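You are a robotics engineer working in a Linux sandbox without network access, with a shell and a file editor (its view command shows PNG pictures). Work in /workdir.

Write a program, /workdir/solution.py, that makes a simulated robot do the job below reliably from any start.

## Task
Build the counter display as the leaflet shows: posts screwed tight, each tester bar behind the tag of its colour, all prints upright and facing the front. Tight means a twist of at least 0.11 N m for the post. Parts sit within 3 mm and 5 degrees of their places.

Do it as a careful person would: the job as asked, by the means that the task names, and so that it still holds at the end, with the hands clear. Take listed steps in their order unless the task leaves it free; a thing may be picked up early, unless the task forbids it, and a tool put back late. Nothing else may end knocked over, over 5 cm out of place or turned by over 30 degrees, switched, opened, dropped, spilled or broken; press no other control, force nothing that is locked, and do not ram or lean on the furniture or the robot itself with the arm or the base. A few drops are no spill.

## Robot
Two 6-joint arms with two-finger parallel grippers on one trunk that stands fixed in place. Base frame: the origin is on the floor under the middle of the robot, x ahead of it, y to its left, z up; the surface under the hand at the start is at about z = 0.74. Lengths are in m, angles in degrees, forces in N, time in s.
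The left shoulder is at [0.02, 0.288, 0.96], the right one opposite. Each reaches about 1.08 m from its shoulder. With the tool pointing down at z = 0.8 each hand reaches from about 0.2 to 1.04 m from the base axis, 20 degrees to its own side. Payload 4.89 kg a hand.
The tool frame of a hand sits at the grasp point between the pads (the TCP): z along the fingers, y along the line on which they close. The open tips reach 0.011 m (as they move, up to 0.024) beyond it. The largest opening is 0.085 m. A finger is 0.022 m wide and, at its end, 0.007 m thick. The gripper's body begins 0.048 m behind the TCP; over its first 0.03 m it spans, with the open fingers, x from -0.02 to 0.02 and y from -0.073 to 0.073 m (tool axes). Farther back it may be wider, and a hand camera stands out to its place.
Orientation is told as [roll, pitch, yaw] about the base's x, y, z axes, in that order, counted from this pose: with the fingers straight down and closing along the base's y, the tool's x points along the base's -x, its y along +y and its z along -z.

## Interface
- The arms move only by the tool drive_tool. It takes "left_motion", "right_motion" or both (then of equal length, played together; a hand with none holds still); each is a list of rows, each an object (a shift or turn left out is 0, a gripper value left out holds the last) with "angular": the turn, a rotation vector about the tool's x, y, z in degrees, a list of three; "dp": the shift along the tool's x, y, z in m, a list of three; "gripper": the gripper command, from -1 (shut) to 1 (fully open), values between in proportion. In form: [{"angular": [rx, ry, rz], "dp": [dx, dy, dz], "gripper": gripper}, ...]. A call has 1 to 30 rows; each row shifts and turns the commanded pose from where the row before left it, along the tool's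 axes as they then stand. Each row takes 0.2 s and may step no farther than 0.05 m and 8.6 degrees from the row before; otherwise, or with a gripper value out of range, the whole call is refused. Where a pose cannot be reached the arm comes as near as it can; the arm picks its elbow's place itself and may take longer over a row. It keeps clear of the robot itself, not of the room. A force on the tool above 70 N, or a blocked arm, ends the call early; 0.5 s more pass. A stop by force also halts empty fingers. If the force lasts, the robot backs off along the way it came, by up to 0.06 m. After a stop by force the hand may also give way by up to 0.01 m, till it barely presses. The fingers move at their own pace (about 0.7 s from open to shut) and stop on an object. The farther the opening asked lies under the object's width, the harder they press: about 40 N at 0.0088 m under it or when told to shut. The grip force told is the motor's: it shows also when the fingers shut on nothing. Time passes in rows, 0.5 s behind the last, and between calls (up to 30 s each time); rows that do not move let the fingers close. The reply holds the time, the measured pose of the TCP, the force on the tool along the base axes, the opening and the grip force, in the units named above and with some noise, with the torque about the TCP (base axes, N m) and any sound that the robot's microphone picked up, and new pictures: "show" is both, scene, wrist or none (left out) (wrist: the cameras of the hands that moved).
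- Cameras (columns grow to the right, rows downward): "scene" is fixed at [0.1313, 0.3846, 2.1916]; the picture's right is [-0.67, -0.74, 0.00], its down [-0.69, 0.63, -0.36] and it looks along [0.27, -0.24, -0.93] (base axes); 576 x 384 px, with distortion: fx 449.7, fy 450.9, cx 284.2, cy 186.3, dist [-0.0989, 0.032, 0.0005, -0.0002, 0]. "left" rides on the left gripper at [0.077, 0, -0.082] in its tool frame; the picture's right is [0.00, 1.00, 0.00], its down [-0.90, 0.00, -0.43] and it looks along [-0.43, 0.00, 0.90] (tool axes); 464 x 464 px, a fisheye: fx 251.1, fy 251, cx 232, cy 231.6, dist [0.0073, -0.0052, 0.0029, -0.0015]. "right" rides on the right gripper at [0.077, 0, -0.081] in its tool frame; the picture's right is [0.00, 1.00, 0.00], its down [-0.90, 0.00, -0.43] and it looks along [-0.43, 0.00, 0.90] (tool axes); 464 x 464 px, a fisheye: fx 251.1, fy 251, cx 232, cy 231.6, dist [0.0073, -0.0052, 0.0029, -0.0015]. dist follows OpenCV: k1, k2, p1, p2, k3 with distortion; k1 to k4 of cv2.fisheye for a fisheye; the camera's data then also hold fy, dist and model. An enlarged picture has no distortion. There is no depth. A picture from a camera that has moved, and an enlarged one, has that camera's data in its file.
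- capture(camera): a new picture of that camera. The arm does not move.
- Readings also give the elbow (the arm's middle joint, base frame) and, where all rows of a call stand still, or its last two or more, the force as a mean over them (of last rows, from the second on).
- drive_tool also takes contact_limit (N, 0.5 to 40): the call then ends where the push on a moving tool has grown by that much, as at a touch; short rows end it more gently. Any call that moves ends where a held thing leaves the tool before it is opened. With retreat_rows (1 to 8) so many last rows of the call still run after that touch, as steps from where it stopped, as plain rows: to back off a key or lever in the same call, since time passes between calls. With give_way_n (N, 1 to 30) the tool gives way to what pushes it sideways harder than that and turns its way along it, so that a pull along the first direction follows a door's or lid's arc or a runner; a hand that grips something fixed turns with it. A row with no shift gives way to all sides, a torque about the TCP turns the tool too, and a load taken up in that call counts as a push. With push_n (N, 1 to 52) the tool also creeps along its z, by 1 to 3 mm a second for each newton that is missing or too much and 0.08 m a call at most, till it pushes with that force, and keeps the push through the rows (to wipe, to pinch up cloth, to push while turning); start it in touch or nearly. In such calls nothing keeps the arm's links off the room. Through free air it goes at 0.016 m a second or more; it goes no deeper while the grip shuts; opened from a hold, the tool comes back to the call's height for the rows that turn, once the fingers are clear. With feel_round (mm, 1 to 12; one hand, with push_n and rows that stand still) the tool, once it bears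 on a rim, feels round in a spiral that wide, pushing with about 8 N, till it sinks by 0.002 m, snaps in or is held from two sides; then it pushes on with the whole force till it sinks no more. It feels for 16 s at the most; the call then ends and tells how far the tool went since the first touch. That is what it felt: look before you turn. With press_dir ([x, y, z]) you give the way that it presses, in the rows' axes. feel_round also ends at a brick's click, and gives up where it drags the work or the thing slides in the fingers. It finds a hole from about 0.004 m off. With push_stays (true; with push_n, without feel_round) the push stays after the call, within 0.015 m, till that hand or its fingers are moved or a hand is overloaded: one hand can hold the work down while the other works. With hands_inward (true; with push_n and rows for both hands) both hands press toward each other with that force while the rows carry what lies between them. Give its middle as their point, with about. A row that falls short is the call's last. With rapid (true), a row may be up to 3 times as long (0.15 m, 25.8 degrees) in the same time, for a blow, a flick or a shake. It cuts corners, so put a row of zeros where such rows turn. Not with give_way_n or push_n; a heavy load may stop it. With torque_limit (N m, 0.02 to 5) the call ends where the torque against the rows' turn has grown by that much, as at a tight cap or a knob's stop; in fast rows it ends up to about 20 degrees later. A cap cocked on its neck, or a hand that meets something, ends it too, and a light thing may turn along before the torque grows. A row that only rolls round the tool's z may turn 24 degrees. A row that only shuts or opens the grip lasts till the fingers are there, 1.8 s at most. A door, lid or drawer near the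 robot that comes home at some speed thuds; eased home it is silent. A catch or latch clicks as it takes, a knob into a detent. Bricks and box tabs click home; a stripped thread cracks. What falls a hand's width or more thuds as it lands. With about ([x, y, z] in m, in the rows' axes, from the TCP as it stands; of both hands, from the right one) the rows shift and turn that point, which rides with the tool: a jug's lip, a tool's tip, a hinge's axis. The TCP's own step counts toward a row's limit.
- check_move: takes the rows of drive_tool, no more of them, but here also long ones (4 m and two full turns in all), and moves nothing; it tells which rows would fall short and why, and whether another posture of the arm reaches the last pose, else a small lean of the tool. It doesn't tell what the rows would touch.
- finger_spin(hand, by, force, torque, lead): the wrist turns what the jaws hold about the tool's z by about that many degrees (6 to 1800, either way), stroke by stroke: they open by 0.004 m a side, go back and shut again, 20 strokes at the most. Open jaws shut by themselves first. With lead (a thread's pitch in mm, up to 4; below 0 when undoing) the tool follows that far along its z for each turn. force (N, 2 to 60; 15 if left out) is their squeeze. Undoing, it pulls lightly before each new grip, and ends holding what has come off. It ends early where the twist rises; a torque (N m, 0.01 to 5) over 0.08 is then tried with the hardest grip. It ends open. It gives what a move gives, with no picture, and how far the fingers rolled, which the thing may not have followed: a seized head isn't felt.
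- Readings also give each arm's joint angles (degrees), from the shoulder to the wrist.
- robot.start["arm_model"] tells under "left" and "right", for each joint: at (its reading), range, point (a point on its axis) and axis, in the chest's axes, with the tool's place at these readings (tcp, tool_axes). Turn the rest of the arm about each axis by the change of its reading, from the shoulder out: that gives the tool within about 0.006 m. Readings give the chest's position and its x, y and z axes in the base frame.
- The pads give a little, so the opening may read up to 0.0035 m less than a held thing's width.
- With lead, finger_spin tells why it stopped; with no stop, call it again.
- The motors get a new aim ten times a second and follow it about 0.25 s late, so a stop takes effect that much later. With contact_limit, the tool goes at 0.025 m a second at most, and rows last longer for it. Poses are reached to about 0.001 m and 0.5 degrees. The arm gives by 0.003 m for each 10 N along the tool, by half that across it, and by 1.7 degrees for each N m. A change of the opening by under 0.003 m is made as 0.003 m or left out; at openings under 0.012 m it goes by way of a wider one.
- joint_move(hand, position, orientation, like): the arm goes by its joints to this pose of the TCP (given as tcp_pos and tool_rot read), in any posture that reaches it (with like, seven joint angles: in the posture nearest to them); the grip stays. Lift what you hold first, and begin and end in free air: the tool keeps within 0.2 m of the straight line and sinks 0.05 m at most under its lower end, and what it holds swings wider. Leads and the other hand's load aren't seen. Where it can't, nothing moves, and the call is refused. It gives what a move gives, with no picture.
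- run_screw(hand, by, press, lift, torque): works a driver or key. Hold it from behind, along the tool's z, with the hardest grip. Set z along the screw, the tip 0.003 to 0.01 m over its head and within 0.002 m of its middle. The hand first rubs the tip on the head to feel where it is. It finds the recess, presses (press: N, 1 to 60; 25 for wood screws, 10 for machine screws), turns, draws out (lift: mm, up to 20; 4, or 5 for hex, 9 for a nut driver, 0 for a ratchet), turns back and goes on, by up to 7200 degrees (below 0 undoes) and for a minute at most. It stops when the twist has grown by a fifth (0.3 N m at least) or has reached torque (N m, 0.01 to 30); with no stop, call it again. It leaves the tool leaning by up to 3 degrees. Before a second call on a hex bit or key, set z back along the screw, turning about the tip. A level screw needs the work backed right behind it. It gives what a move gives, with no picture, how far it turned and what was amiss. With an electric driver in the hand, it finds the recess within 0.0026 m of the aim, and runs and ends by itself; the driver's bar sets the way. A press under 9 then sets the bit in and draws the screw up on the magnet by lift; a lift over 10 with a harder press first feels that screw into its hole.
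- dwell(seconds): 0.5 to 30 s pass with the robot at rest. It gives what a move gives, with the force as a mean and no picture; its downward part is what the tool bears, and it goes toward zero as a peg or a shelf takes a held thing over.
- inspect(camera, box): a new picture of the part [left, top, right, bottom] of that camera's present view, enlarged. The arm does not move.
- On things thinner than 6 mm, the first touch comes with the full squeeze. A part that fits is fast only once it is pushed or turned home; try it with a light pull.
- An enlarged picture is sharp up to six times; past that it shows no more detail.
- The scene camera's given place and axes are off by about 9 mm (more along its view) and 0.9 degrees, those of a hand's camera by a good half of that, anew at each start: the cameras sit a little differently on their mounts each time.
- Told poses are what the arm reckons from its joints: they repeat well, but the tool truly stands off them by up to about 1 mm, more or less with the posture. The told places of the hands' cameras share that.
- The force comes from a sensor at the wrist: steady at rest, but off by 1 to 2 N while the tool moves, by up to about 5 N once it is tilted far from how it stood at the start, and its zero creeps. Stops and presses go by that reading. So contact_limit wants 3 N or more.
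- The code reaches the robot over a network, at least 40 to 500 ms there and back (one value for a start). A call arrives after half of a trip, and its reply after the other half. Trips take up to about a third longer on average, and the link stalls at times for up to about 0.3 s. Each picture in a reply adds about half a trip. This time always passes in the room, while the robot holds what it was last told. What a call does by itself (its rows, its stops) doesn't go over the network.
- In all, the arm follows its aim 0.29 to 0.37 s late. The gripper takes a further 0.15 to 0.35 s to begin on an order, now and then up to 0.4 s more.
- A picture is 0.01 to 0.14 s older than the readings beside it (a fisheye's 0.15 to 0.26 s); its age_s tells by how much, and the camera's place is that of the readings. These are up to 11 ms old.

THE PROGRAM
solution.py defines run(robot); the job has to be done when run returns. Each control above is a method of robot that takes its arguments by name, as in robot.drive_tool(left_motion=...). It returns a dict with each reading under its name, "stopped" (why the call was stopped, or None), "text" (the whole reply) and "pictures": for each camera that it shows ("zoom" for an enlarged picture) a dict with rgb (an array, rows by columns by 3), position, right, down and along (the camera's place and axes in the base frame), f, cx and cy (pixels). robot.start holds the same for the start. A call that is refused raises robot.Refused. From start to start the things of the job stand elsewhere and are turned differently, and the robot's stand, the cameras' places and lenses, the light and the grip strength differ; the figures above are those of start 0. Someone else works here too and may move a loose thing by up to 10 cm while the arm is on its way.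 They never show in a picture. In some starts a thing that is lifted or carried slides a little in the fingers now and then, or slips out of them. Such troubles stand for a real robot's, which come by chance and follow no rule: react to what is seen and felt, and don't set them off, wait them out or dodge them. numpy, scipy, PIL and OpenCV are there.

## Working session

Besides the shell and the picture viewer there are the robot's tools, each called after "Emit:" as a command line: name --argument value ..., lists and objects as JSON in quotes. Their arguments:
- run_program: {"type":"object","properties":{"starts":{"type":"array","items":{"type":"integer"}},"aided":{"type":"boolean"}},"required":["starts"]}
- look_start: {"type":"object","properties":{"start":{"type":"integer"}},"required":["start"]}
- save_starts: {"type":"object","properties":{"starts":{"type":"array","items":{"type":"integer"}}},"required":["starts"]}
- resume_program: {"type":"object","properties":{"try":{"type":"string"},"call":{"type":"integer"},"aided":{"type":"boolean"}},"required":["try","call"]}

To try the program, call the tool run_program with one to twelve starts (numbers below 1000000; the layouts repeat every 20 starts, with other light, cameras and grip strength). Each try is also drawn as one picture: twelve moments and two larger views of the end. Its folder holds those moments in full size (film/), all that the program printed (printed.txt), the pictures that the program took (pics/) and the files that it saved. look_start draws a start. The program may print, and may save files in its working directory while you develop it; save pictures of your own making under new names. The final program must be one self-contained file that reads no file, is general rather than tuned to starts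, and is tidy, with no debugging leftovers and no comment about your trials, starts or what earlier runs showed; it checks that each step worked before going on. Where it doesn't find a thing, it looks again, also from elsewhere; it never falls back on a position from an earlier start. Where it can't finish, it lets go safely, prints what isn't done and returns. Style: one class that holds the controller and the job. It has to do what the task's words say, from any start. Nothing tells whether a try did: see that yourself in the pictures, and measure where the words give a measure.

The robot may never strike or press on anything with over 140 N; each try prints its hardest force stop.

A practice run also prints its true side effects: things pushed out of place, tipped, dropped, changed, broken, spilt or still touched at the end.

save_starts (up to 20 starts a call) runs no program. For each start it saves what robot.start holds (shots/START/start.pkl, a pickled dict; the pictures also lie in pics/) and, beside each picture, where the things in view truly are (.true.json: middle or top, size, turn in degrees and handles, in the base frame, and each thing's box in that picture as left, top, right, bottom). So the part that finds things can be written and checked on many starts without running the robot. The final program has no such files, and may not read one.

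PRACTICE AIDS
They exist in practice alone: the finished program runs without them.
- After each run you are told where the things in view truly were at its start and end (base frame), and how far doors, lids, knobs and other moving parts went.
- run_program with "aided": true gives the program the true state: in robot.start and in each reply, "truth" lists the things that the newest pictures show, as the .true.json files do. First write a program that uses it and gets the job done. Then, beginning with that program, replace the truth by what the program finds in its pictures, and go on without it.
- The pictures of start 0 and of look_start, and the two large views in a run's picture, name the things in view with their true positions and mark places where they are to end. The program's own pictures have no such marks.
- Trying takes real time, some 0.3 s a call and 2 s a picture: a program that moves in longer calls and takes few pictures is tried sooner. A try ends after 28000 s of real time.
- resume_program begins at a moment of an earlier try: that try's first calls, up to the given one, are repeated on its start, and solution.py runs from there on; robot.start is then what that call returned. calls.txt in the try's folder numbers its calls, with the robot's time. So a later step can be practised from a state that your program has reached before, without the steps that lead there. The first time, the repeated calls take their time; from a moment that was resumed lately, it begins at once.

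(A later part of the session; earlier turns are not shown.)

```bash
cd /workdir; cat src/d_fit.py
```

```text
    # ------------------------------------------------------------------ fitting shapes to pictures

    def likeness(self, view, colour):
        """How much each pixel looks like this colour, from 0 to 1."""
        if colour not in view.likeness:
            near, far, slack, dark, light = COLOURS[colour]
            offset, run = view.hues[..., :2] - near, np.subtract(far, near)
            share = np.clip(offset @ run / (run @ run), 0, 1)
            miss = ((offset - share[..., None] * run) ** 2).sum(2) / slack ** 2
            tone = view.hues[..., 2]
            view.likeness[colour] = np.exp(-0.5 * (miss + ((tone - np.clip(tone, dark, light)) / 0.2) ** 2))
        return view.likeness[colour]

    def others(self, part, *ignored):
        """Boxes of the things whose places are known, but for this one, its members and those named."""
        return self.placed_boxes([t for t in self.things if not any(t is own for own in (part, *part.members, *ignored))])

    def sights(self, views, part):
        """The views, each with a coarse map of how far it sees before the gripper or a thing other than the part."""
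        result = []
        for view in views:
            held, (poses, half) = self.held[view.hand], gripper_boxes(view.width)
            known = self.others(part, held) + ([self.load(held, view.tool @ held.hold)] if held and held is not part else [])
            eye, rays = view.camera[:3, 3], view.rays @ view.camera[:3, :3].T
            depth = np.float32(9 * (view.rays[..., 2] > np.cos(61 * DEG)))
            for pose, size in zip(*joined(known + [(view.tool @ poses[:-1], half[:-1])])):
                away, reach = np.linalg.norm(pose[:3, 3] - eye), np.linalg.norm(size)
                near = rays @ (pose[:3, 3] - eye) > (np.sqrt(away ** 2 - reach ** 2) if away > reach else -1)
                depth[near] = np.minimum(depth[near], ray_box(eye, rays[near], pose, size))
            result.append((view, cv2.erode(depth, np.ones((2, 2)), anchor=(0, 0))))
        return result

    def sample(self, sight, points):
        """Pixels of points, their rows and columns, their distances, and which are in free view."""
        view, depth = sight
        pixels, distance = project(view, points)
        column, row = np.moveaxis(np.clip(pixels + 0.5, 0, view.limit).astype(int), -1, 0)
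        inside = ((pixels > 3) & (pixels < view.limit - 3)).all(-1)
        return pixels, (row, column), distance, inside & (depth[row // 4, column // 4] > distance - 0.003)

    def unhidden(self, shape, pose, eye):
        """Which of a shape's edge samples the shape's other pieces don't hide."""
        points = outline(shape, pose, eye)[0]
        free = np.ones(len(points), bool)
        for index, (box, half) in enumerate(zip(*shape.boxes)):
            hidden = ray_box(points, unit(eye - points), pose @ box, half - 0.3 * MM) < np.inf
            free &= ~hidden | (shape.owner == index)
        return free

    def colour_fit(self, part, poses, sights, chosen=slice(None)):
        """For each pose, how well the part's faces show their colours."""
        shape, match, seen = part.shape, 0, 0
        spots = carry(poses, shape.spot[chosen])
        facing = shape.facing[chosen] @ np.swapaxes(poses[:, :3, :3], 1, 2)
        for sight in sights:
            view = sight[0]
            _, at, distance, free = self.sample(sight, spots)
            weight = free * np.maximum(((view.camera[:3, 3] - spots) * facing).sum(-1) / distance, 0)
            for colour in set(shape.colour[chosen]):
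                image = self.likeness(view, part.colour if colour == "own" else colour)
                match = match + (weight * (shape.colour[chosen] == colour) * image[at]).sum(1)
            seen = seen + weight.sum(1)
        return match / (seen + 0.01 * len(spots[0]))

    def rate(self, part, poses, sights, blur, count=None, like=None):
        """For each pose, from 0 to 1, how well the pictures show the part there, give or take the blur."""
        shape, edge, seen, halo, rims = part.shape, 0, 0, 0, 1e-6
        for sight in sights:
            view, eye = sight[0], sight[0].camera[:3, 3]
            points, along, out, shows, rim = outline(shape, poses, eye, count)
            pixels, at, distance, free = self.sample(sight, points)
            if like is not None:
                free &= self.unhidden(shape, like, eye)[:count]
            run = project(view, points + MM * along)[0] - pixels
            direction = np.round(np.arctan2(run[..., 0], -run[..., 1]) * 8 / np.pi).astype(int) % 8
            scale = view.focal[0] / distance
            weight = (shows & free) * np.minimum(np.linalg.norm(run, axis=-1) / (MM * scale), 1)
            weight *= np.where(rim, 1, 0.5)
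            miss = view.edge_distance[(direction, *at)] / np.maximum(blur * scale, 1.2)
            edge, seen = edge + (weight * np.exp(-0.5 * miss ** 2)).sum(1), seen + weight.sum(1)
            beside = self.sample(sight, points + (0.003 + blur) * out)[1]
            weight = weight * (rim & (shape.owner[:count] >= 0))
            halo = halo + (weight * (1 - self.likeness(view, part.colour or shape.colour[0])[beside])).sum(1)
            rims = rims + weight.sum(1)
        edge = edge / (seen + 0.025 * len(sights) * min(points.shape[1], 400))
        colour = self.colour_fit(part, poses, sights, slice(count))
        self.terms = edge, colour, halo / rims, seen / points.shape[1] / len(sights)  #DEV
        return edge * (0.3 + 0.7 * np.sqrt(colour)) * (0.7 + 0.3 * halo / rims)

    def varied(self, pose, pivot, changes):
        """The pose, shifted and turned by rows of six numbers along and about the pivot's axes."""
        return pivot @ frame(changes[..., :3], changes[..., 3:]) @ inverse(pivot) @ pose

    def climb(self, part, pose, sights, pivot, spread, rounds=5):
        """The best pose round the given one, by random samples that draw ever closer together."""
        best, spread = np.zeros((1, 6)), np.array(spread, float)
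        blur = max(spread[:3].max(), spread[3:].max() * part.shape.size / 3) / 2
        for _ in range(rounds):
            tried = best[self.random.integers(len(best), size=250)] + self.random.normal(size=(250, 6)) * spread
            tried = np.vstack([best, tried])
            scores = self.rate(part, self.varied(pose, pivot, tried), sights, min(blur, 0.005), 140,
                               self.varied(pose, pivot, best[0]))
            best = tried[np.argsort(-scores)[:8]]
            spread, blur = spread * 0.55, blur * 0.6
        return self.varied(pose, pivot, best[0])

    def edge_matches(self, shape, pose, sight, reach):
        """Points of the shape, the picture's edges within so many pixels of them, and the edges' normals."""
        view, eye = sight[0], sight[0].camera[:3, 3]
        points, along, _, shows, _ = outline(shape, pose, eye)
        pixels, _, distance, free = self.sample(sight, points)
        run = project(view, points + MM * along)[0] - pixels
        keep = (shows & free & self.unhidden(shape, pose, eye)
                & (np.linalg.norm(run, axis=1) > 0.3 * MM * view.focal[0] / distance))
        points, pixels, run = points[keep], pixels[keep], unit(run[keep])
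        normal = run[:, ::-1] * (1, -1)
        if not keep.any():
            return np.zeros((0, 3)), pixels, normal
        steps = np.arange(-reach - 1, reach + 1.1, 0.5)
        profile = np.mean([cv2.remap(view.rgb, np.float32((pixels + k * run)[:, None] + steps[:, None] * normal[:, None]),
                                     None, cv2.INTER_CUBIC) for k in (-1.5, 0, 1.5)], axis=0)
        slope = np.linalg.norm(profile[:, 2:] - profile[:, :-2], axis=2)
        before, here, after = slope[:, :-2], slope[:, 1:-1], slope[:, 2:]
        peaks = (here >= before) & (here > after) & (here > view.faint * (profile.mean((1, 2))[:, None] + 25))
        best = np.arange(len(points)), (np.sqrt(here) * peaks * np.exp(-(steps[2:-2] / reach) ** 2)).argmax(1)
        offset = steps[2:-2][best[1]] + 0.25 * (before - after)[best] / np.minimum(before - 2 * here + after, -1e-6)[best]
        found = peaks[best]
        return carry(inverse(pose), points[found]), (pixels + offset[:, None] * normal)[found], normal[found]

    def solve(self, misses, start):
        """Robust least squares of misses in pixels, each unknown being expected at 0 give or take 1."""
        x = np.array(start, float)
        for _ in range(4):
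            miss = misses(x)
            slopes = np.stack([(misses(x + step) - miss) / 0.01 for step in 0.01 * np.eye(len(x))], 1)
            weighted = slopes.T / (1 + (miss / 0.6) ** 2)
            x -= np.linalg.solve(weighted @ slopes + np.eye(len(x)), weighted @ miss + x)
        return x

    def polish(self, part, pose, sights, pivot, spread, reaches=(3, 2, 2)):
        """The pose, expected within the spread of the given one, that puts the edges on the pictures' own."""
        x = np.zeros(6)
        for reach in reaches:
            matches = [self.edge_matches(part.shape, self.varied(pose, pivot, x * spread), s, reach) for s in sights]

            def misses(x):
                moved = self.varied(pose, pivot, x * spread)
                return np.concatenate([((project(view, carry(moved, points))[0] - pixels) * normals).sum(1)
                                       for (view, _), (points, pixels, normals) in zip(sights, matches)])
            x = self.solve(misses, x)
        return self.varied(pose, pivot, x * spread)

    def score(self, part, pose, sights):
        return self.rate(part, pose[None], sights, 0.5 * MM, like=pose)[0]

    def middle(self, part, pose=None):
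        return carry(part.pose if pose is None else pose, part.shape.middle[None])[0]

    def refine(self, part, pose, sights, pivot, near, far, sinks=()):
        """The pose and its score: the farther from the given one, the better it has to fit. Sinking costs least."""
        starts = [pose] + [self.climb(part, pose, sights, pivot, far * np.repeat([1, turn], 3)) for turn in (0, 1)]
        starts += [self.climb(part, frame(-sink * Z) @ pose, sights, pivot, near / 2, 3) for sink in sinks]
        fits = [self.polish(part, start, sights, pivot, near) for start in starts]

        def worth(fit):
            shift = self.middle(part, fit) - self.middle(part, pose)
            shift[2] *= 0.3 if sinks and shift[2] < 0 else 1
            return self.score(part, fit, sights) - 12 * np.linalg.norm(shift) - 0.75 * np.linalg.norm(difference(pose, fit)[1])

        best = max(fits, key=worth)
        return best, self.score(part, best, sights)

    def settle(self, part, pose, sights, shift, turn, lift=1.0, lean=0.2):
        """Refines the pose of a part at rest, known to so many millimetres and degrees; gives its score too."""
        pivot = frame(carry(pose, part.shape.middle[None] * (1, 1, 0))[0])
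        far = np.array([shift * MM, shift * MM, lift * MM, lean * DEG, lean * DEG, turn * DEG])
        return self.refine(part, pose, sights, pivot, np.minimum(far, np.repeat([0.002, 1.5 * DEG], 3)), far)

    def guesses(self, part, sights, area, rest):
        """Poses on a grid over the area, turned every way, where the pictures show the part's colour."""
        shape = part.shape
        pitch = 0.003 if shape.size < 0.1 else 0.005
        grid = np.stack(np.meshgrid(np.arange(*area[:2], pitch), np.arange(*area[2:], pitch), [0]), -1).reshape(-1, 3)
        rest = frame(-self.middle(part, rest) * (1, 1, 0)) @ rest
        spots = carry(rest, shape.spot)
        radius = np.linalg.norm(spots[:, :2], axis=1)
        core = spots[radius < radius.min() + 0.012][:10]
        alike, seen = 0, 0.5
        for sight in sights:
            _, at, distance, free = self.sample(sight, grid[:, None] + core)
            image = np.max([self.likeness(sight[0], part.colour or colour) for colour in set(shape.colour)], axis=0)
            span = int(shape.size * sight[0].focal[0] / np.median(distance)) + 1
            image = cv2.dilate(image, np.ones((5, 5))) * (1 - 0.7 * cv2.blur(image, (span, span)))
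            alike, seen = alike + (image[at] * free).sum(1), seen + free.sum(1)
        places = grid[np.argsort(-alike / seen)[:min(3000, (alike / seen > 0.2).sum() + 1)]]
        turns = 1 if radius.max() < 0.012 else int(shape.size * 180) + 12
        return (frame(places)[:, None] @ frame(turn=np.arange(turns)[:, None] / turns * 2 * np.pi * Z) @ rest).reshape(-1, 4, 4)

    def search(self, part, views, area, astray):
        """The best pose and its score for a part in an area (x and y range), in its stand or astray."""
        known, sights, rests = self.others(part), self.sights(views, part), self.rests(part, astray)
        poses = np.concatenate([self.guesses(part, sights, area, rest) for rest in rests])

        def vacant(poses, slack):
            if not known or part.kind == "base":
                return poses
            return poses[box_gaps(poses[:, None] @ part.shape.boxes[0], part.shape.boxes[1], *joined(known)).min(1) > -slack]

        def best(poses, count, measure):
            values = [measure(poses[i:i + 4000]) for i in range(0, len(poses), 4000)]
            return poses[np.argsort(-np.concatenate([[], *values]))[:count]]

        poses = best(poses, 60000 if part.shape.size < 0.1 else 25000, lambda some: self.colour_fit(part, some, sights, slice(14)))
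        poses = best(poses, 6000, lambda some: self.rate(part, some, sights, 0.004, 30))
        poses = vacant(best(poses, 3000, lambda some: self.rate(part, some, sights, 0.003, 90)), 0.006)
        lift, lean, found = 3 if astray or part.kind == "base" else 1, 2.5 * (part.kind in ("header", "shelf")), []
        while len(poses) and len(found) < 10:
            spread = [0.003, 0.003, lift * MM, lean * DEG, lean * DEG, 0.008 / part.shape.size]
            pose = self.climb(part, poses[0], sights, frame(self.middle(part, poses[0])), spread, 3)
            found.append((pose, self.rate(part, pose[None], sights, 1.5 * MM, like=pose)[0]))
            poses = poses[self.apart(part, poses, poses[0]) > 0.012]
        result = None, 0
        for pose, _ in sorted(found, key=lambda entry: -entry[1])[:3]:
            for axis in (0 * Z, Z, Y):
                flipped = self.varied(pose, pose @ frame(part.shape.middle), np.array([0, 0, 0, *np.pi * axis]))
                if any(flipped[2, :3] @ rest[2, :3] > 0.9 for rest in rests):
                    fit, score = self.settle(part, flipped, sights, 1.5, 1, lift / 2, max(lean, 0.1))
                    score -= 0.06 * sum(np.linalg.norm(self.middle(part, fit) - spot) < 0.012 for spot in part.doubts)
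                    sunk = part.kind != "base" and carry(fit, part.shape.corners)[:, 2].min() < self.table - 0.007
                    if score > result[1] and len(vacant(fit[None], 0.003)) and not sunk:
                        result = fit, score
        return result

    def apart(self, part, poses, pose):
        """The farthest that a corner of the part moves between each of the poses and the one."""
        corners = part.shape.corners * ((0, 0, 1) if part.kind == "post" else 1)
        return np.linalg.norm(carry(poses, corners) - carry(pose, corners), axis=-1).max(-1)

    def calibrate(self, hand, count):
        """Finds how the hand's camera really sits on its mount, from several views of the base."""
        base = self.base
        views = self.viewpoints(hand, carry(base.pose, base.shape.corners), 0.35, count)
        self.keep("calibrate", views)  #DEV
        sights, matches = self.sights(views, base), []
        for sight in sights:
            pose, score = self.settle(base, base.pose, [sight], 7, 1, lift=6, lean=0.5)
            if score > 0.35:
                matches.append((sight[0], *self.edge_matches(base.shape, pose, sight, 2)))
        if len(matches) < 3:
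            return False

        def unknowns(x):
            return (self.varied(self.mount[hand], frame(LENS), x[:6] * np.repeat([0.005, 0.6 * DEG], 3)),
                    self.varied(base.pose, frame(base.pose[:3, 3]), x[6:] * [0.02, 0.02, 0.005, 0, 0, 3 * DEG]))

        def misses(x):
            mount, pose = unknowns(x)
            return np.concatenate([((project(view, carry(pose, points), self.camera(view, mount))[0] - pixels) * normals).sum(1)
                                   for view, points, pixels, normals in matches])
        x = np.zeros(12)
        for _ in range(4):
            x = self.solve(misses, x)
        self.log("  calibrated", hand, x.round(2), np.median(np.abs(misses(x))).round(3), unknowns(x)[1][:3, 3].round(4))  #DEV
        if np.median(np.abs(misses(x))) > 0.3:
            return False
        self.mount[hand], base.pose = unknowns(x)
        self.table = base.pose[2, 3]
        return True
```

```bash
cd /workdir; cat src/e_find.py
```

```text
    # ------------------------------------------------------------------ finding things

    def rests(self, part, astray):
        """The part's poses at rest: upright in its stand or, astray, any way up on the table or a board."""
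        poses = frame(turn=np.array([0 * Z] + LYING[part.kind] * astray) * DEG)
        level = self.table + (0 if part.kind == "base" else 0.004 if astray else 0.009)
        poses[:, 2, 3] = level - carry(poses, part.shape.corners)[..., 2].min(1)
        return poses

    def look_over(self, area, count):
        """Pictures of a stretch of the table (x and y range), taken by the nearer free hand."""
        points = np.array(list(itertools.product(area[:2], area[2:], [self.table + 0.02])))
        nearer = "left" if points[:, 1].mean() > 0 else "right"
        hand = OTHER[nearer] if self.held[nearer] else nearer
        self.grip(hand, 0.085)
        views = self.viewpoints(hand, points, 0.2 + 0.4 * np.ptp(points, axis=0).max(), count)
        self.keep("over", views, area=area)  #DEV
        return views

    def seen_as(self, part):
        """What is fitted to the pictures for a part: the base counts as one with the frame built on it."""
        self.built.pose = self.base.pose
        return self.built if part is self.base else part

    def pick_out(self, part, views, area):
        """Finds the part in pictures of an area: by its fellows, in any stand or astray. Tells whether it is there."""
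        model, best, examined = self.seen_as(part), (None, FOUND), []
        searches = [(area, False)] * (part.kind != "header") + [(area, True)]
        fellows = np.array([p.pose for p in self.things if p.kind == part.kind and not (p.lost or p.placed)])
        if len(fellows) > 1:
            spots = fellows[:, :2, 3]
            searches.insert(0, (np.ravel([spots.min(0) - 0.07, spots.max(0) + 0.07], "F"), False))

        def likely(pose, astray):
            """What a pose gains for standing upright, and more so in one row with the fellows."""
            steps = inverse(fellows) @ pose if len(fellows) else np.zeros((0, 4, 4))
            in_row = (np.abs(steps[:, 0, 0]) > np.cos(5 * DEG)) & (np.abs(steps[:, 1:3, 3]).max(1) < 0.007)
            return 0 if astray else 0.3 if in_row.sum() > 1 else 0.06

        for where, astray in searches if views else ():
            pose, score = self.search(model, views, where, astray)
            self.log("  search %s %.2f" % (part.name, score), self.brief(part, pose))  #DEV
            if score < MAYBE or any(np.linalg.norm(self.middle(model, pose) - spot) < 0.004 for spot in examined):
                continue
            examined.append(self.middle(model, pose))
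            if score + likely(pose, astray) < SURE:
                where = square(self.middle(model, pose), 0.01 + model.shape.size / 3)
                pose, score = self.search(model, self.look_over(where, 2) or views, where, astray)
                self.log("  closer %s %.2f" % (part.name, score), self.brief(part, pose))  #DEV
            if score > MAYBE and score + likely(pose, astray) > best[1]:
                best = pose, score + likely(pose, astray)
            if best[1] > SURE:
                break
        if best[0] is not None:
            self.put(part, best[0] @ frame(turn=np.pi * Z * (part.kind in ("tag", "bar") and best[0][0, 0] < 0)))
            part.lost = False
        return not part.lost

    def put(self, part, pose):
        """Notes a part's pose; what has been placed on it goes along."""
        for other in self.things:
            if other.placed and other.carrier is part:
                self.put(other, pose @ inverse(part.pose) @ other.pose)
        part.pose = pose

    def find_base(self):
        """Finds the base, and by it how both cameras sit and where the room ends."""
        base, area = self.base, np.array([0.3, 1.0, -0.4, 0.5])
        self.unseen = [boxes_of([(0, 2, -2, 2, 0, self.table + 0.22)], 1)]
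        views = list(self.first_view.values())
        for shift in (0, 0.1, -0.1, 0.2, None):
            pose, score = max((self.search(base, [view], area, False) for view in views),
                              key=lambda fit: fit[1], default=(None, 0))
            self.log("  base %.2f" % score, self.brief(base, pose))  #DEV
            if score > SURE:
                break
            if shift is None:
                raise RuntimeError("the base is nowhere to be seen")
            views = self.look_over(np.array([0.4, 0.9, shift - 0.2, shift + 0.3]), 1)
        base.pose, base.lost, origin = pose, False, frame(pose[:3, 3])
        self.wall = origin[1, 3] + KEEP_OUT[0][2] * MM
        keep_out, unseen = boxes_of(KEEP_OUT), boxes_of([(-400, 400, -600, 600, 0, 110), (-400, 400, -600, -300, 0, 220)])
        self.room.append((origin @ keep_out[0], keep_out[1]))
        self.unseen = [(origin @ unseen[0], unseen[1])]
        for hand in SIDE:
            for attempt in range(4):
                if self.calibrate(hand, 4 + attempt):
                    break
                self.locate(base)
            else:
                raise RuntimeError(f"the {hand} camera doesn't show the base clearly")

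    def sweep(self, parts, first):
        """Looks for these parts zone by zone: at first each only where it is likely, else everywhere."""
        for zone, kinds in ZONES:
            missing = [p for p in parts if p.lost and (p.kind in kinds or not first)]
            if missing:
                area = np.multiply(zone, MM) + np.repeat(self.base.pose[:2, 3], 2)
                views = self.look_over(area, 3 if first else 4)
                for part in sorted(missing, key=lambda p: -p.shape.size):
                    self.pick_out(part, views, area)

    def survey(self):
        """Finds all the parts."""
        for first in (True, False):
            self.sweep(self.things[1:], first)
        self.unseen = []

    def locate(self, part):
        """Finds a part again that isn't where it was, first nearby and then all over the table."""
        part.lost, unseen = True, self.unseen
        shape, middle = self.seen_as(part).shape, self.middle(self.base if part.pose is None else part)
        top = self.table + np.ptp(shape.corners[:, 2]) + 0.01
        self.unseen = unseen + [boxes_of([(*square(middle, 0.1 + shape.size / 2), 0, top)], 1)]
        try:
            for reach in (0.12, 0.2):
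                if self.pick_out(part, self.look_over(square(middle, reach + shape.size / 6), 3), square(middle, reach)):
                    return
            if part is not self.base:
                self.sweep([part], False)
        finally:
            self.unseen = unseen
        if part.lost:
            raise RuntimeError(f"the {part.name} is nowhere to be seen")

    def close_views(self, hand, points):
        """A wide picture and one enlarged on those of the points that lie nearest to the tool's axis."""
        tool = self.tool(hand)
        local = np.clip(carry(inverse(tool), points), (-0.06, -0.045, 0), (0.055, 0.045, 1))
        return [self.photograph(hand), self.photograph(hand, carry(tool, local))]

    def follow(self, part, views):
        """Updates the pose of a part at rest from close pictures; tells whether they show it."""
        model, loose = self.seen_as(part), part.kind in ("header", "shelf") and not part.placed
        pose, score = self.settle(model, part.pose, self.sights(views, model), 3, 1.5, 1.3, 1 if loose else 0.2)
        self.log("  follow %s %.2f" % (part.name, score), self.change(part, part.pose, pose), self.error(part, pose))  #DEV
        if score > SEEN:
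            self.put(part, pose)
        return score > SEEN

    def follow_hold(self, part, views):
        """Updates how the part sits between the pads; tells whether the pictures show it there."""
        tool = views[-1].tool
        near = np.array([1.5 * MM, 0.8 * MM, 1.5 * MM, 0.4 * DEG, 1.5 * DEG, 0.4 * DEG])
        pose, score = self.refine(part, tool @ part.hold, self.sights(views, part), tool @ frame(0.015 * Z),
                                  near, near * (2, 1, 2, 1, 4, 1), (0.003, 0.006, 0.009, 0.013))
        self.log("  hold %s %.2f" % (part.name, score), self.change(part, part.pose, pose), self.error(part, pose))  #DEV
        if score > MAYBE:
            part.pose, part.hold = pose, inverse(tool) @ pose
        return score > MAYBE
```

```bash
cd /workdir; cat src/f_grasp.py
```

```text
    # ------------------------------------------------------------------ choosing grasps

    def place(self, part):
        """Where the part goes when it is put in; a post stands on its thread until it is screwed down."""
        return part.carrier.pose @ frame(THREAD * Z * (part.kind == "post")) @ part.seat

    def hover(self, part):
        """Where the part is held to line it up: over its place, or before it if it would hide the posts."""
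        return self.place(part) @ frame(np.array([-45 * (part.kind == "header"), 0, FITS[part.kind][0] + 18]) * MM)

    def alternatives(self, part, picking):
        """Turns of the part that make no difference to a grasp, or that the closing jaws make up for."""
        if part.kind == "post":
            return frame(turn=np.arange(0, 360, 30)[:, None] * DEG * Z), np.zeros(12)
        leans = np.array([0, 4, -4, 8, -8] if picking and part.kind == "shelf" else [0])
        middle = frame(part.shape.middle)
        return middle @ frame(turn=leans[:, None] * DEG * Y) @ inverse(middle), np.abs(leans) * 0.2

    def released(self, grasp):
        return max(grasp.width + 0.005, 0.0125)

    def options(self, hand, part, grasps, picking):
        """For each grasp, its cost where the part is picked up or put in, and the part's best turn for it."""
        pose = part.pose if picking else self.place(part)
        turns, extra = self.alternatives(part, picking)
        floor = carry(pose, part.shape.corners)[:, 2].min()
        obstacles = joined([self.obstacles(part), boxes_of([(0, 2, -2, 2, 0, floor)], 1)])
        tools = pose @ turns[:, None] @ np.array([grasp.tool for grasp in grasps])
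        widths = np.array([grasp.width + 0.008 if picking else self.released(grasp) for grasp in grasps])
        costs = np.full(tools.shape[:2], np.inf)
        for width in set(widths):
            some = tools[:, widths == width].reshape(-1, 4, 4)
            path = [some, some @ frame(-0.03 * Z), some @ frame(-STANDOFF * Z), frame(0.04 * Z) @ some]
            gaps = np.min([self.clearance(hand, poses, width, obstacles) for poses in path], axis=0)
            _, roll, housings = self.arm(hand, some)
            cost = (4 * (1 + some[:, 2, 2]) + 120 * np.maximum(0.003 - gaps, 0) + np.maximum(np.abs(roll) - 1.4, 0)
                    + 6 * np.maximum(np.linalg.norm(housings[:, 2] - HUB[hand], axis=1) - 0.74, 0)
                    + 10 * np.maximum(-SIDE[hand] * some[:, 1, 3] - 0.22, 0))
            costs[:, widths == width] = np.where(gaps > 0.3 * MM, cost, np.inf).reshape(len(turns), -1)
        costs += extra[:, None]
        return costs.min(0), turns[costs.argmin(0)]

    def plan_pick(self, part):
        """The hand, the grasp and the part's turn with which it is best taken to its place."""
        grasps, obstacles = self.grasps[part.kind], self.obstacles(part)
        picks = {hand: self.options(hand, part, grasps, True) for hand in SIDE}
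        puts = {hand: self.options(hand, part, grasps, False) for hand in SIDE}
        choices = [(grasp.cost + picks[hand][0][i] + min(puts[hand][0][i], 9) + 0.3 * part.tried.count((hand, i)), hand, i)
                   for hand in SIDE for i, grasp in enumerate(grasps) if picks[hand][0][i] < np.inf]
        for cost, hand, i in sorted(choices)[:60]:
            grasp, turn = grasps[i], picks[hand][1][i]
            tool = part.pose @ turn @ grasp.tool
            if puts[hand][0][i] < np.inf:
                onward = self.hover(part) @ puts[hand][1][i]
            else:
                onward = self.plan_handover(hand, part, grasp, puts[OTHER[hand]][0])[0]
            if (onward is not None
                    and self.route(hand, self.tool(hand), tool @ frame(-STANDOFF * Z), grasp.width + 0.02, self.obstacles())
                    and self.route(hand, frame(0.03 * Z) @ tool, onward @ grasp.tool, grasp.width, obstacles,
                                   self.load(part, inverse(grasp.tool)))):
                self.log("  plan", part.name, hand, "cost %.1f" % cost, "width", grasp.width, "along", grasp.tool[:3, 2].round(2), (grasp.tool[:3, 3] / MM).round())  #DEV
                part.tried.append((hand, i))
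                return hand, grasp, turn
        raise RuntimeError(f"no hand can take the {part.name} to its place")

    def plan_handover(self, giver, part, grasp, puts):
        """The part's pose in the air and the other hand's grasp, given that hand's costs at the place."""
        taker, grasps = OTHER[giver], self.grasps[part.kind]
        poses, half = gripper_boxes(grasp.width + 0.008)
        giving = joined([(tool @ poses, half) for tool in (grasp.tool, grasp.tool @ frame(-0.03 * Z))])
        spots = frame([(x, -0.03, self.table + z) for x in (0.45, 0.55) for z in (0.3, 0.38)])
        turns = frame(turn=Rotation.random(700, random_state=1).as_rotvec()) @ frame(-part.shape.middle)
        airs = (spots[:, None] @ turns).reshape(-1, 4, 4)
        costs, obstacles = puts + [other.cost for other in grasps], self.obstacles(part)
        for i in np.argsort(costs)[:np.isfinite(costs).sum()]:
            other = grasps[i]
            poses, half = gripper_boxes(other.width + 0.016)
            backed = other.tool @ frame(-np.array([0, 0.03, STANDOFF])[:, None] * Z)
            if other.tool[:3, 2] @ grasp.tool[:3, 2] > 0.4 or box_gaps(backed[:, None] @ poses, half, *giving).min() < 0.002:
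                continue
            tools = {giver: airs @ grasp.tool, taker: airs @ other.tool}
            worth = 0
            for hand, tool in tools.items():
                good, roll, housings = self.arm(hand, tool)
                good &= self.arm(hand, tool @ frame(-STANDOFF * Z))[0]
                aside = (SIDE[hand] * (housings[..., 1] + 0.03)).min(1)
                worth = worth + np.where(good & (aside > 0.03), 5 * aside - tool[:, 2, 2] - 0.3 * np.abs(roll), -np.inf)
            best = np.argsort(-worth)[:min(40, np.isfinite(worth).sum())]
            gaps = np.minimum(self.clearance(giver, tools[giver][best], grasp.width, obstacles, self.load(part, inverse(grasp.tool))),
                              self.clearance(taker, tools[taker][best], 0.085, obstacles))
            if (gaps > 0.025).any():
                return airs[best[gaps > 0.025][0]], other
        return None, None

    # ------------------------------------------------------------------ taking and giving

    def stand_off(self, hand, part, grasp, tool):
        """Opens the jaws as far as there is room round the grasp and brings the hand in line with it."""
        obstacles = joined([self.obstacles(part)] + self.other_arm(hand))
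        widths = np.minimum(grasp.width + np.array([0.02, 0.014, 0.008]), 0.085)
        gaps = [min(self.clearance(hand, tool[None], width, obstacles)[0], 0.004) for width in widths]
        self.grip(hand, widths[np.argmax(np.array(gaps) > max(gaps) - MM)])
        self.travel(hand, tool @ frame(-STANDOFF * Z))

    def back_off(self, hand, distance=STANDOFF):
        self.drive(hand, self.aim[hand] @ frame(-distance * Z), step=0.015)

    def advance(self, hand, part, tool):
        """Brings the open jaws round the part, or backs off and raises if they meet something."""
        self.drive(hand, tool @ frame(-0.04 * Z), tool, step=0.005, contact_limit=6)
        if self.offset(hand, tool) > 0.003:
            self.drive(hand, tool @ frame(-STANDOFF * Z), step=0.015)
            raise RuntimeError(f"the {hand} hand met something on its way to the {part.name}")

    def shut_on(self, hand, part, grasp, pose):
        """Shuts the jaws on the part at this pose, or backs off and raises if they don't hold it."""
        opening = self.width(hand)
        self.grip(hand, 0)
        self.log("  shut", hand, self.width(hand), self.state[hand + "_finger_force"], self.state[hand + "_force"])  #DEV
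        if abs(self.width(hand) - grasp.width) > 0.0035 or self.state[hand + "_finger_force"] < 5:
            self.grip(hand, opening)
            self.back_off(hand)
            raise RuntimeError(f"the jaws didn't close on the {part.name}")
        self.held[hand], part.grasp, part.hold = part, grasp, inverse(self.tool(hand)) @ pose

    def let_go(self, hand, width):
        self.held[hand] = None
        self.grip(hand, width)
        self.back_off(hand)

    def approach(self, part, plan):
        """Brings open jaws round a part at rest, after a last look at it; gives the hand, grasp and turn."""
        for _ in range(5):
            if part.lost:
                self.locate(part)
            hand, grasp, turn = plan(part)
            self.park(OTHER[hand])
            self.stand_off(hand, part, grasp, part.pose @ turn @ grasp.tool)
            expected, views = part.pose, self.close_views(hand, carry(part.pose, part.shape.corners))
            self.keep("approach", views, part=part.name)  #DEV
            part.lost = not self.follow(part, views)
            if not part.lost and self.apart(part, part.pose, expected) < 0.008:
                self.advance(hand, part, part.pose @ turn @ grasp.tool)
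                return hand, grasp, turn
        raise RuntimeError(f"the {part.name} isn't seen clearly from near by")

    def pick(self, part):
        """Takes the part and lifts it out of its stand; gives the hand that holds it."""
        try:
            hand, grasp, turn = self.approach(part, self.plan_pick)
            self.shut_on(hand, part, grasp, part.pose @ turn)
        except RuntimeError:
            part.doubts += [] if part.lost else [self.middle(part)]
            part.lost = True
            raise
        self.drive(hand, frame(0.03 * Z) @ self.aim[hand], step=0.005, contact_limit=25)
        return hand

    def hand_over(self, giver, part):
        """Passes the part to the other hand, in a grasp with which that can put it in."""
        taker = OTHER[giver]
        self.park(taker)
        self.follow_hold(part, self.close_views(giver, carry(part.pose, part.shape.corners)))
        given = Record(tool=inverse(part.hold), width=part.grasp.width)
        pose, grasp = self.plan_handover(giver, part, given, self.options(taker, part, self.grasps[part.kind], False)[0])
        if pose is None:
            self.set_down(giver)
            raise RuntimeError(f"the {part.name} can't be passed to the {taker} hand")
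        self.travel(giver, pose @ given.tool)
        self.follow_hold(part, self.close_views(giver, carry(part.pose, part.shape.corners)))
        self.stand_off(taker, part, grasp, part.pose @ grasp.tool)
        self.keep("handover", self.close_views(taker, carry(part.pose, part.shape.corners)), part=part.name)  #DEV
        self.advance(taker, part, part.pose @ grasp.tool)
        self.shut_on(taker, part, grasp, part.pose)
        self.let_go(giver, min(given.width + 0.008, 0.085))
        self.park(giver)

    def set_down(self, hand):
        """Lays what the hand holds on a free spot of the table and lets go."""
        part, base = self.held[hand], self.base.pose[:3, 3]
        spots = [base + (x, y, 0) for x in np.arange(-0.2, 0.3, 0.04) for y in np.arange(-0.5, 0.5, 0.04)]
        tools = []
        for rest, yaw in itertools.product(self.rests(part, True), np.arange(4) * np.pi / 2):
            pose = frame(turn=yaw * Z) @ frame(-self.middle(part, rest) * (1, 1, 0)) @ rest
            tools.extend(frame(np.array(spots) * (1, 1, 0) + 0.03 * Z) @ pose @ inverse(part.hold))
        tools = np.array(tools)
        gaps = self.clearance(hand, tools, self.width(hand) + 0.02, self.surroundings(hand), self.load(part, part.hold))
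        cost = np.linalg.norm(tools[:, :3, 3] - self.tool(hand)[:3, 3], axis=1) + tools[:, 2, 2] - 50 * gaps
        self.travel(hand, *tools[cost.argsort()[:40:5]])
        self.drive(hand, frame(-0.04 * Z) @ self.aim[hand], step=0.003, contact_limit=5)
        self.let_go(hand, min(self.width(hand) + 0.012, 0.085))
```

```bash
cd /workdir; cat src/g_job.py src/z_dev.py src/y_tail.py; cat tmp/make.py tmp/dev.py tmp/sub.py
```

```text
    # ------------------------------------------------------------------ putting parts in

    def line_up(self, hand, part, turn, wary):
        """Holds the part over its place, if wary before it first, and measures both; gives the tool's last pose."""
        earlier = []
        for attempt in range(not wary, 7):
            tool = self.hover(part) @ turn @ inverse(part.hold)
            if not attempt:
                self.travel(hand, frame((-0.055, 0, 0.045)) @ tool, tool)
            elif self.offset(hand, tool) > 0.015:
                self.travel(hand, tool)
            else:
                self.drive(hand, tool, step=0.01)
            views = self.close_views(hand, carry(np.array([part.pose, self.place(part)]), part.shape.corners).reshape(-1, 3))
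            self.keep("hover", views, part=part.name, hand=hand)  #DEV
            in_hand = self.follow_hold(part, views)
            if not self.follow(part.carrier, earlier + views):
                earlier = []
                self.locate(self.base)
                self.park(OTHER[hand])
            elif self.apart(part, part.pose, self.hover(part) @ turn) < 0.004 and (in_hand or attempt > 1):
                return self.place(part) @ turn @ inverse(part.hold)
            elif not attempt:
                earlier = views
        raise RuntimeError(f"the {part.name} can't be lined up with its place")

    def lower_in(self, hand, part, goal, pecks):
        """Lowers the part gently, trying the likeliest spots in turn; tells whether it went in."""
        depth, bite, *play = np.multiply(FITS[part.kind], MM)
        axes, grid = part.carrier.pose[:3, :2], np.stack(np.meshgrid(*[np.linspace(-6, 6, 61)] * 2), -1) * MM
        belief = (1 + ((grid / (0.4 * MM + 0.7 * np.array(play))) ** 2).sum(2)) ** -2.0
        rim = depth + 0.016
        for _ in range(pecks):
            chance = cv2.GaussianBlur(belief, (0, 0), play[0] / (0.3 * MM), sigmaY=play[1] / (0.3 * MM))
            offset = grid.reshape(-1, 2)[chance.argmax()]
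            aim = frame(axes @ offset) @ goal
            self.drive(hand, frame((rim + 0.0015) * Z) @ aim, step=0.005)
            self.drive(hand, frame(-0.005 * Z) @ aim, step=0.0015, contact_limit=4)
            miss = difference(goal, self.tool(hand))[0]
            self.log("  peck", (offset / MM).round(1), (miss / MM).round(1), self.state[hand + "_force"])  #DEV
            if 0.0025 < miss[2] < depth - bite:
                self.drive(hand, frame(-(miss[2] + 0.004) * Z) @ self.aim[hand], step=0.002, contact_limit=10)
                miss = difference(goal, self.tool(hand))[0]
                self.log("  push", (miss / MM).round(1), self.state[hand + "_force"])  #DEV
            if miss[2] < 0.5 * depth:
                return True
            if miss[2] > depth + 0.004:
                part.hold = inverse(self.tool(hand)) @ frame((depth - miss[2]) * Z) @ part.pose
                break
            rim = max(miss[2], depth - 0.001)
            belief *= 1 - 0.85 * np.exp(-(((grid - miss @ axes) / play) ** 4).sum(2))
            if miss[2] < depth - 0.002:
                self.drive(hand, frame((rim - miss[2]) * Z) @ self.aim[hand], step=0.005)
        self.drive(hand, frame(0.015 * Z) @ self.aim[hand], step=0.005)
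        return False

    def put_in(self, hand, part, turn):
        """Puts the held part into its seat and lets go."""
        self.park(OTHER[hand])
        for pecks in (5, 9, 16):
            goal = self.line_up(hand, part, turn, pecks > 5 or part.kind in ("cheek", "shelf"))
            if self.lower_in(hand, part, goal, pecks):
                self.let_go(hand, self.released(part.grasp))
                return
        raise RuntimeError(f"the {part.name} doesn't go into its seat")

    def mishaps(self, part):
        """Poses in which the part may have got stuck: on the rim of its seat, with both ends or one."""
        depth, half = FITS[part.kind][0] * MM, part.shape.corners.max(0)
        along = np.eye(3)[half[:2].argmax()]
        ends = frame(np.outer([1, -1], along * half))
        tilts = frame(turn=np.outer([1, -1], np.cross(Z, along)) * depth / (2 * along @ half))
        return part.pose @ np.array([frame(depth * Z), *(ends @ tilts @ inverse(ends))[:2 * (part.kind != "post")]])

    def seated(self, hand, part, raised):
        """Whether pictures from the side show the part, let go of, at its place or so far above it."""
        part.pose, part.placed = part.carrier.pose @ frame(raised * Z) @ part.seat, True
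        facing = Y if part.kind == "cheek" else X
        self.grip(hand, 0.085)
        for count in (1, 3):
            views = self.viewpoints(hand, carry(part.pose, part.shape.corners), 0.19 + 0.3 * part.shape.size, count, facing)
            self.keep("seated", views, part=part.name)  #DEV
            self.follow(part.carrier, views)
            sights = self.sights(views, part)
            fits = [self.settle(part, start, sights, 1, 1, 1, 1) for start in (part.pose, *self.mishaps(part))]
            pose, score = max([(fits[0][0], fits[0][1] + 0.02)] + fits[1:], key=lambda fit: fit[1])
            self.log("  seated %s %.2f" % (part.name, score), [round(float(f[1]), 2) for f in fits[1:]], self.change(part, part.pose, pose), self.error(part, pose))  #DEV
            shifts = carry(pose, part.shape.corners) - carry(part.pose, part.shape.corners)
            if score > SEEN and np.abs([*shifts[:, 2], *shifts.mean(0)]).max() < 0.4 * FITS[part.kind][0] * MM:
                return True
        part.pose, part.lost = pose, score < SEEN
        return False

    def plan_spin(self, post):
        """The hand and turn that take the post straight from above."""
        upright = [g for g in self.grasps["post"] if g.tool[2, 2] < -0.999][:1]
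        options = {hand: self.options(hand, post, upright, True) for hand in SIDE}
        hand = min(SIDE, key=lambda hand: options[hand][0][0] - 2 * SIDE[hand] * post.pose[1, 3])
        if options[hand][0][0] == np.inf:
            raise RuntimeError("no hand reaches the post from above")
        return hand, upright[0], options[hand][1][0]

    def screw_down(self, post):
        """Turns a post that stands on its stud until it is tight, and checks that it has come down."""
        hand = self.approach(post, self.plan_spin)[0]
        for _ in range(5):
            self.state = self.robot.finger_spin(hand=hand, by=1800, lead=1.25, torque=TWIST)
            self.log("  spin", self.state.get("fingers rolled"), self.state["stopped"], self.tool(hand)[:3, 3].round(4))  #DEV
            tight = "rose to the torque" in (self.state["stopped"] or "")
            if tight:
                break
        self.aim[hand] = self.tool(hand)
        self.let_go(hand, 0.045)
        if not (self.seated(hand, post, 0) and tight):
            post.placed = not post.lost
            raise RuntimeError("the post isn't down and tight")

    # ------------------------------------------------------------------ the job

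    def attempt(self, part):
        """Takes one part on from wherever it is until it sits in its place."""
        if self.base.lost:
            self.locate(self.base)
        if not part.placed:
            hand = self.holder(part) or self.pick(part)
            for _ in SIDE:
                costs, turns = self.options(hand, part, [part.grasp], False)
                if costs[0] < np.inf:
                    break
                self.hand_over(hand, part)
                hand = OTHER[hand]
            self.put_in(hand, part, turns[0])
            if not self.seated(hand, part, THREAD * (part.kind == "post")):
                part.placed = False
                raise RuntimeError(f"the {part.name} doesn't sit in its place")
        if part.kind == "post":
            self.screw_down(part)
        if part.carrier is self.base:
            self.built.members.append(part)
            self.built.shape = assemble([(self.base.shape, 0 * Z)]
                                        + [(t.shape, t.seat[:3, 3] / MM) for t in self.built.members[1:]])

    def choose(self, part):
        """Gives this place the one of its like parts that lies nearest to it."""
        alike = [p for p in self.things if p.name == part.name and not (p.placed or p.lost)]
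        other = min(alike, key=lambda p: np.linalg.norm(self.middle(p) - self.place(part)[:3, 3]), default=part)
        part.pose, part.lost, other.pose, other.lost = other.pose, other.lost, part.pose, part.lost

    def install(self, part):
        """Puts one part in its place, trying again after each mishap; raises if it can't be done."""
        self.choose(part)
        for remaining in range(7, -1, -1):
            try:
                return self.attempt(part)
            except (RuntimeError, self.robot.Refused) as trouble:
                self.log("  TROUBLE", trouble)  #DEV
                self.troubles = getattr(self, "troubles", 0) + 1 + 2 * ("nowhere" in str(trouble))  #DEV
                if self.troubles > 4: raise  #DEV
                if not remaining:
                    raise

    def leave(self):
        """Lets go of everything safely and takes both hands out of the way."""
        for hand in SIDE:
            try:
                if self.held[hand]:
                    self.set_down(hand)
                self.park(hand)
            except (RuntimeError, self.robot.Refused) as trouble:
                print(f"The {hand} hand stays where it is: {trouble}.")

    def build(self):
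        done = 0
        self.keep("start", self.first_view.values())  #DEV
        try:
            self.find_base()
            self.survey()
            for part in self.things[1:]:
                self.log("==", part.name)  #DEV
                self.install(part)
                done += 1
        except (RuntimeError, self.robot.Refused) as trouble:
            print(f"Stopped: {trouble}. Not done:", ", ".join(part.name for part in self.things[1 + done:]))
        self.leave()
        self.finish()  #DEV
#DEV{
    def log(self, *args):
        np.set_printoptions(suppress=True)
        import re
        text = re.sub(r" +", " ", " ".join(map(str, args))).replace("[ ", "[").replace(" ]", "]")
        self.lines = getattr(self, "lines", []) + [text]
        with open("log.txt", "a") as f:
            print("%4.0f" % self.state["clock"], text, file=f)

    def finish(self):
        import time
        print("cpu %.0f pecks %d" % (time.process_time(), sum("peck" in l for l in self.lines)), *[l for l in self.lines if "TROUBLE" in l or "!stop" in l][:6])

    def truth(self, kind):
        names = dict(base="display base", cheek="stepped cheek", post="post", shelf="display shelf", tag="scent tag", bar="tester soap bar", header="header sign")
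        return [t for t in self.robot.truth if t["name"] == names[kind]]

    def error(self, part, pose):
        T = self.truth(part.kind)
        if not T:
            return ""
        m = self.middle(part, pose)
        t = min(T, key=lambda t: np.linalg.norm(t["centre"] - m))
        return "| err %s y%s t%s" % (((m - t["centre"]) / MM).round(1), t["yaw"], t["tilt"])

    def brief(self, part, pose):
        if pose is None:
            return ""
        return "%s %s" % ((self.middle(part, pose) / MM).round(1), Rotation.from_matrix(pose[:3, :3]).as_rotvec(degrees=True).round(1))

    def change(self, part, a, b):
        return "%s %s" % (((self.middle(part, b) - self.middle(part, a)) / MM).round(1), np.degrees(difference(a, b)[1]).round(1))

    def keep(self, name, views, **more):
        import pickle
        data = [dict(hand=v.hand, picture=v.raw, tool=v.tool, width=v.width) for v in views]
        with open("keep.pkl", "ab") as f:
            pickle.dump(dict(name=name, clock=self.state["clock"], views=data, mount=dict(self.mount), wood=dict(self.wood), table=self.table,
                             things=[dict(kind=t.kind, colour=t.colour, pose=t.pose, hold=t.hold, placed=t.placed, lost=t.lost) for t in self.things],
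                             truth=self.robot.truth, **more), f)
#DEV}


def run(robot):
    DisplayBuilder(robot).build()
import glob,re,sys
s=''.join(open(f).read() for f in sorted(glob.glob('/workdir/src/[a-h]_*.py'))+['/workdir/src/z_dev.py','/workdir/src/y_tail.py'])
if 'final' in sys.argv:
    s=re.sub(r'#DEV\{.*?#DEV\}\n','',s,flags=re.S); s=''.join(l for l in s.splitlines(True) if '#DEV' not in l)
open('/workdir/solution.py','w').write(s); compile(s,'s','exec'); print(len(s.splitlines()),'lines')
import pickle,numpy as np,time,sys,os,cv2,glob
from types import SimpleNamespace as NS
from lib import R2rpy
np.set_printoptions(precision=2,suppress=True,linewidth=200)
import types
S=types.ModuleType('S')
exec(compile(''.join(open(f).read() for f in sorted(glob.glob('/workdir/src/[a-h]_*.py'))+['/workdir/src/z_dev.py']),'all','exec'),S.__dict__)
def records(run):
    out=[]
    with open(f'/workdir/runs/{run}/keep.pkl','rb') as f:
        while 1:
            try: out.append(pickle.load(f))
            except EOFError: return out
def state(v):
    h=v['hand']; return {h+'_tcp_pos':v['tool'][:3,3],h+'_tool_rot':R2rpy(v['tool'][:3,:3]),h+'_grip_width':v['width']}
def builder(R):
    st={'clock':0,'pictures':{v['hand']:v['picture'] for v in R[0]['views']}}
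    for v in R[0]['views']: st.update(state(v))
    b=S.DisplayBuilder(NS(start=st)); b.keep=lambda *a,**k:0; return b
def views(b,r):
    o=[]
    for v in r['views']:
        b.state={**b.state,**state(v)}; o.append(b.view_of(v['hand'],v['picture']))
    return o
def draw(b,view,items,sc=1,gain=True):
    im=view.raw['rgb'][...,::-1].copy()
    if gain: im=np.clip(im*(190/np.percentile(im,97)),0,255).astype(np.uint8)
    im=cv2.resize(im,None,fx=sc,fy=sc,interpolation=cv2.INTER_CUBIC)
    for part,pose in items:
        sight=b.sights([view],part)[0]; eye=view.camera[:3,3]
        P,_,_,sh,_=S.outline(part.shape,pose,eye); px,_,_,free=b.sample(sight,P)
        for u in ((px+.5)*sc-.5)[sh&free&b.unhidden(part.shape,pose,eye)]: cv2.circle(im,(int(u[0]*16),int(u[1]*16)),11,(0,0,255),-1,cv2.LINE_AA,4)
    return im[::-1,::-1].copy()
def tile(ims,cols,out='/workdir/tmp/a.png'):
    ims=list(ims)
    while len(ims)%cols: ims.append(ims[0]*0)
    cv2.imwrite(out,np.vstack([np.hstack(ims[i:i+cols]) for i in range(0,len(ims),cols)]))
def true_parts(b,T):
    """things with poses from the truth list"""
    names={'stepped cheek':'cheek','post':'post','display shelf':'shelf','scent tag':'tag','tester soap bar':'bar','header sign':'header'}
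    T=sorted([t for t in T if t['name'] in names],key=lambda t:(t['name'],t['centre'][0])); out=[]; n={}
    for t in T:
        k=names[t['name']]; i=n[k]=n.get(k,-1)+1
        p=b.thing(k,{'tag':['charcoal','rose','oat','mint'],'bar':['oat','mint','charcoal','rose']}.get(k,[None]*4)[i])
        tilt=t['tilt'] if k=='header' and t['tilt']>45 else 0
        p.pose=S.frame(t['centre'],[0,0,np.radians(t['yaw']+90)])@S.frame(turn=[0,-np.radians(tilt),0])@S.frame(-p.shape.middle); p.truth=t; out.append(p)
    return out
def restore(b,r):
    b.mount=r['mount']; b.table=r['table']
    for t,d in zip(b.things,r['things']): t.pose,t.hold,t.placed,t.lost=d['pose'],d['hold'],d['placed'],d.get('lost',False)
    return [t for t in b.things if t.name==r.get('part')]
_restore=restore
def restore(b,r):
    o=_restore(b,r); key=tuple(t.placed and t.carrier is b.base for t in b.things)
    if getattr(b,'key',None)!=key:
        b.key=key; b.built.members=[b.base]+[t for t,k in zip(b.things,key) if k]
        b.built.shape=S.assemble([(b.base.shape,0*S.Z)]+[(t.shape,t.seat[:3,3]/S.MM) for t in b.built.members[1:]])
    return o
def held(b,r):
    """the part that a hover or seated record is about"""
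    P=restore(b,r); return [p for p in P if p.placed][-1] if r['name']=='seated' else [p for p in P if not p.placed][0]
def sub(f,a,b,n=1):
    s=open(f).read(); assert s.count(a)>=1,(f,a); assert n==0 or s.count(a)==n,(f,a,s.count(a)); open(f,'w').write(s.replace(a,b))
A,B,C,D,E_,F,G,Z=['/workdir/src/'+x for x in ('a_head.py','b_motion.py','c_vision.py','d_fit.py','e_find.py','f_grasp.py','g_job.py','z_dev.py')]
```

```bash
cd /workdir; ls runs | tail -30; ls runs/026_start70; cat tmp/t27.py; cat tmp/t28.py; tail -40 runs/026_start70/log.txt
```

```text
018_start0
019_start0
020_start41
020_start45
020_start48
021_start61
021_start62
021_start63
021_start64
021_start65
021_start66
022_start61
023_start62
023_start65
023_start67
023_start69
023_start70
023_start71
023_start72
023_start73
023_start74
023_start75
024_start75
025_start74
026_start67
026_start70
026_start72
026_start73
026_start74
026_start75
calls.txt
film
film.png
keep.pkl
log.txt
pics
printed.txt
solution.py
from dev import *
ims=[]
for run,name in (('026_start70','oat bar'),('026_start74','oat bar'),('026_start73','charcoal bar')):
    R=records(run); b=builder(R); b.log=lambda *a:0
    for r in [r for r in R if r['name']=='seated' and r['part']==name][:2]:
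        p=held(b,r); V=views(b,r); 
        ims+=[cv2.resize(draw(b,v,[(p,p.pose)],1),(350,350)) for v in V]
tile(ims[:12],4)
from dev import *
R=records('026_start75'); b=builder(R)
t=[r['clock'] for r in R if r['name']=='approach' and r['part']=='post'][0]
r=[r for r in R if r['name']=='over' and r['clock']>t][0]; restore(b,r); V=views(b,r); print(r['area'],[ (x['centre'],x['tilt']) for x in r['truth'] if x['name']=='post'])
tile([cv2.resize(draw(b,v,[]),(464,464)) for v in V],3)
1387  search oat bar 0.20 [704.6 -25.1 782.9] [-0. 0. 0.5]
1387  search oat bar 0.17 [730.4 -39.7 763.3] [121.8 11.1 -121.8]
1429  search oat bar 0.22 [425.2 -240.6 779.4] [0. -0. 180.]
1429  search oat bar 0.31 [553.4 -158.9 754.8] [-70.6 68.4 70.6]
1466  closer oat bar 0.37 [547.9 -144.7 776.5] [0. 0. 90.5]
1509  search oat bar 0.19 [538.5 494.9 776.3] [-0. 0. -87.3]
1509  search oat bar 0.22 [491.7 211.1 752.3] [69.5 69.2 -69.5]
1568  search oat bar 0.22 [482.6 -146.6 777.2] [0.2 0.1 -90.2]
1568  search oat bar 0.27 [369.2 -349. 753.6] [0.8 90. -0.8]
1608  closer oat bar 0.29 [363.7 -303.6 753.8] [-0.1 90. 0.1]
1637  search oat bar 0.08 [729.8 -72.5 782.7] [-0. 0. 1.7]
1637  search oat bar 0.19 [743.6 -88.5 767.5] [-5.5 89.9 5.5]
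1696  search oat bar 0.15 [472.8 -11.4 780.2] [-0. 0. 179.7]
1696  search oat bar 0.27 [375.9 170.8 748.] [127.3 0. -127.3]
1738  closer oat bar 0.18 [328.3 227.4 751.1] [9.9 89.5 -10.2]
1768  search oat bar 0.11 [815.8 -96.5 776.1] [-0. 0. -173.4]
1768  search oat bar 0.27 [754.8 -169.7 750.9] [-3.2 90. 3.2]
1818  closer oat bar 0.32 [757.4 -209.7 766.5] [126.6 1.3 -126.7]
1818  TROUBLE the oat bar is nowhere to be seen
1843  search oat bar 0.00 
1843  search oat bar 0.38 [552.8 -160.7 745.8] [-69.7 69. 69.7]
1879  closer oat bar 0.26 [531.5 -157.3 758.9] [-71.2 68.1 71.2]
1902  search oat bar 0.20 [728.4 -212.6 775.4] [-0. 0. -179.3]
1902  search oat bar 0.29 [757. -197.8 744.6] [124.2 6.6 -124.1]
1939  closer oat bar 0.23 [748.2 -151.9 750.6] [-126.3 2.2 126.3]
1980  search oat bar 0.19 [576.1 497.4 775.5] [-0. -0. 92.6]
1980  search oat bar 0.31 [599.7 219.8 754.8] [70.5 68.3 -70.9]
2015  closer oat bar 0.29 [558. 218.5 756.1] [67.9 70.1 -67.9]
2048  search oat bar 0.22 [481.7 -145.8 776.2] [-0. 0. 91.3]
2048  search oat bar 0.27 [369.2 -355. 753.5] [0.5 90. -0.5]
2088  closer oat bar 0.31 [364.8 -320. 757.] [1.1 90. -1.1]
2117  search oat bar 0.08 [754.9 -277.4 780.3] [-0.1 -0. 148.]
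2117  search oat bar 0.21 [749.4 -346.9 749.4] [-125.8 3.2 125.8]
2176  search oat bar 0.16 [472.5 41.6 781.2] [-0. 0. 0.7]
2176  search oat bar 0.27 [376. 169.8 747.8] [127.2 0.3 -127.2]
2218  closer oat bar 0.20 [328.8 226.7 752.5] [9.3 89.6 -9.4]
2249  search oat bar 0.11 [759.5 -170.7 783.1] [-0. 0. 165.6]
2249  search oat bar 0.26 [751.4 -134.6 750.2] [-5. 89.9 5.2]
2299  closer oat bar 0.31 [754.1 -170.8 753.5] [-126.1 2.7 126.]
2299  TROUBLE the oat bar is nowhere to be seen
```

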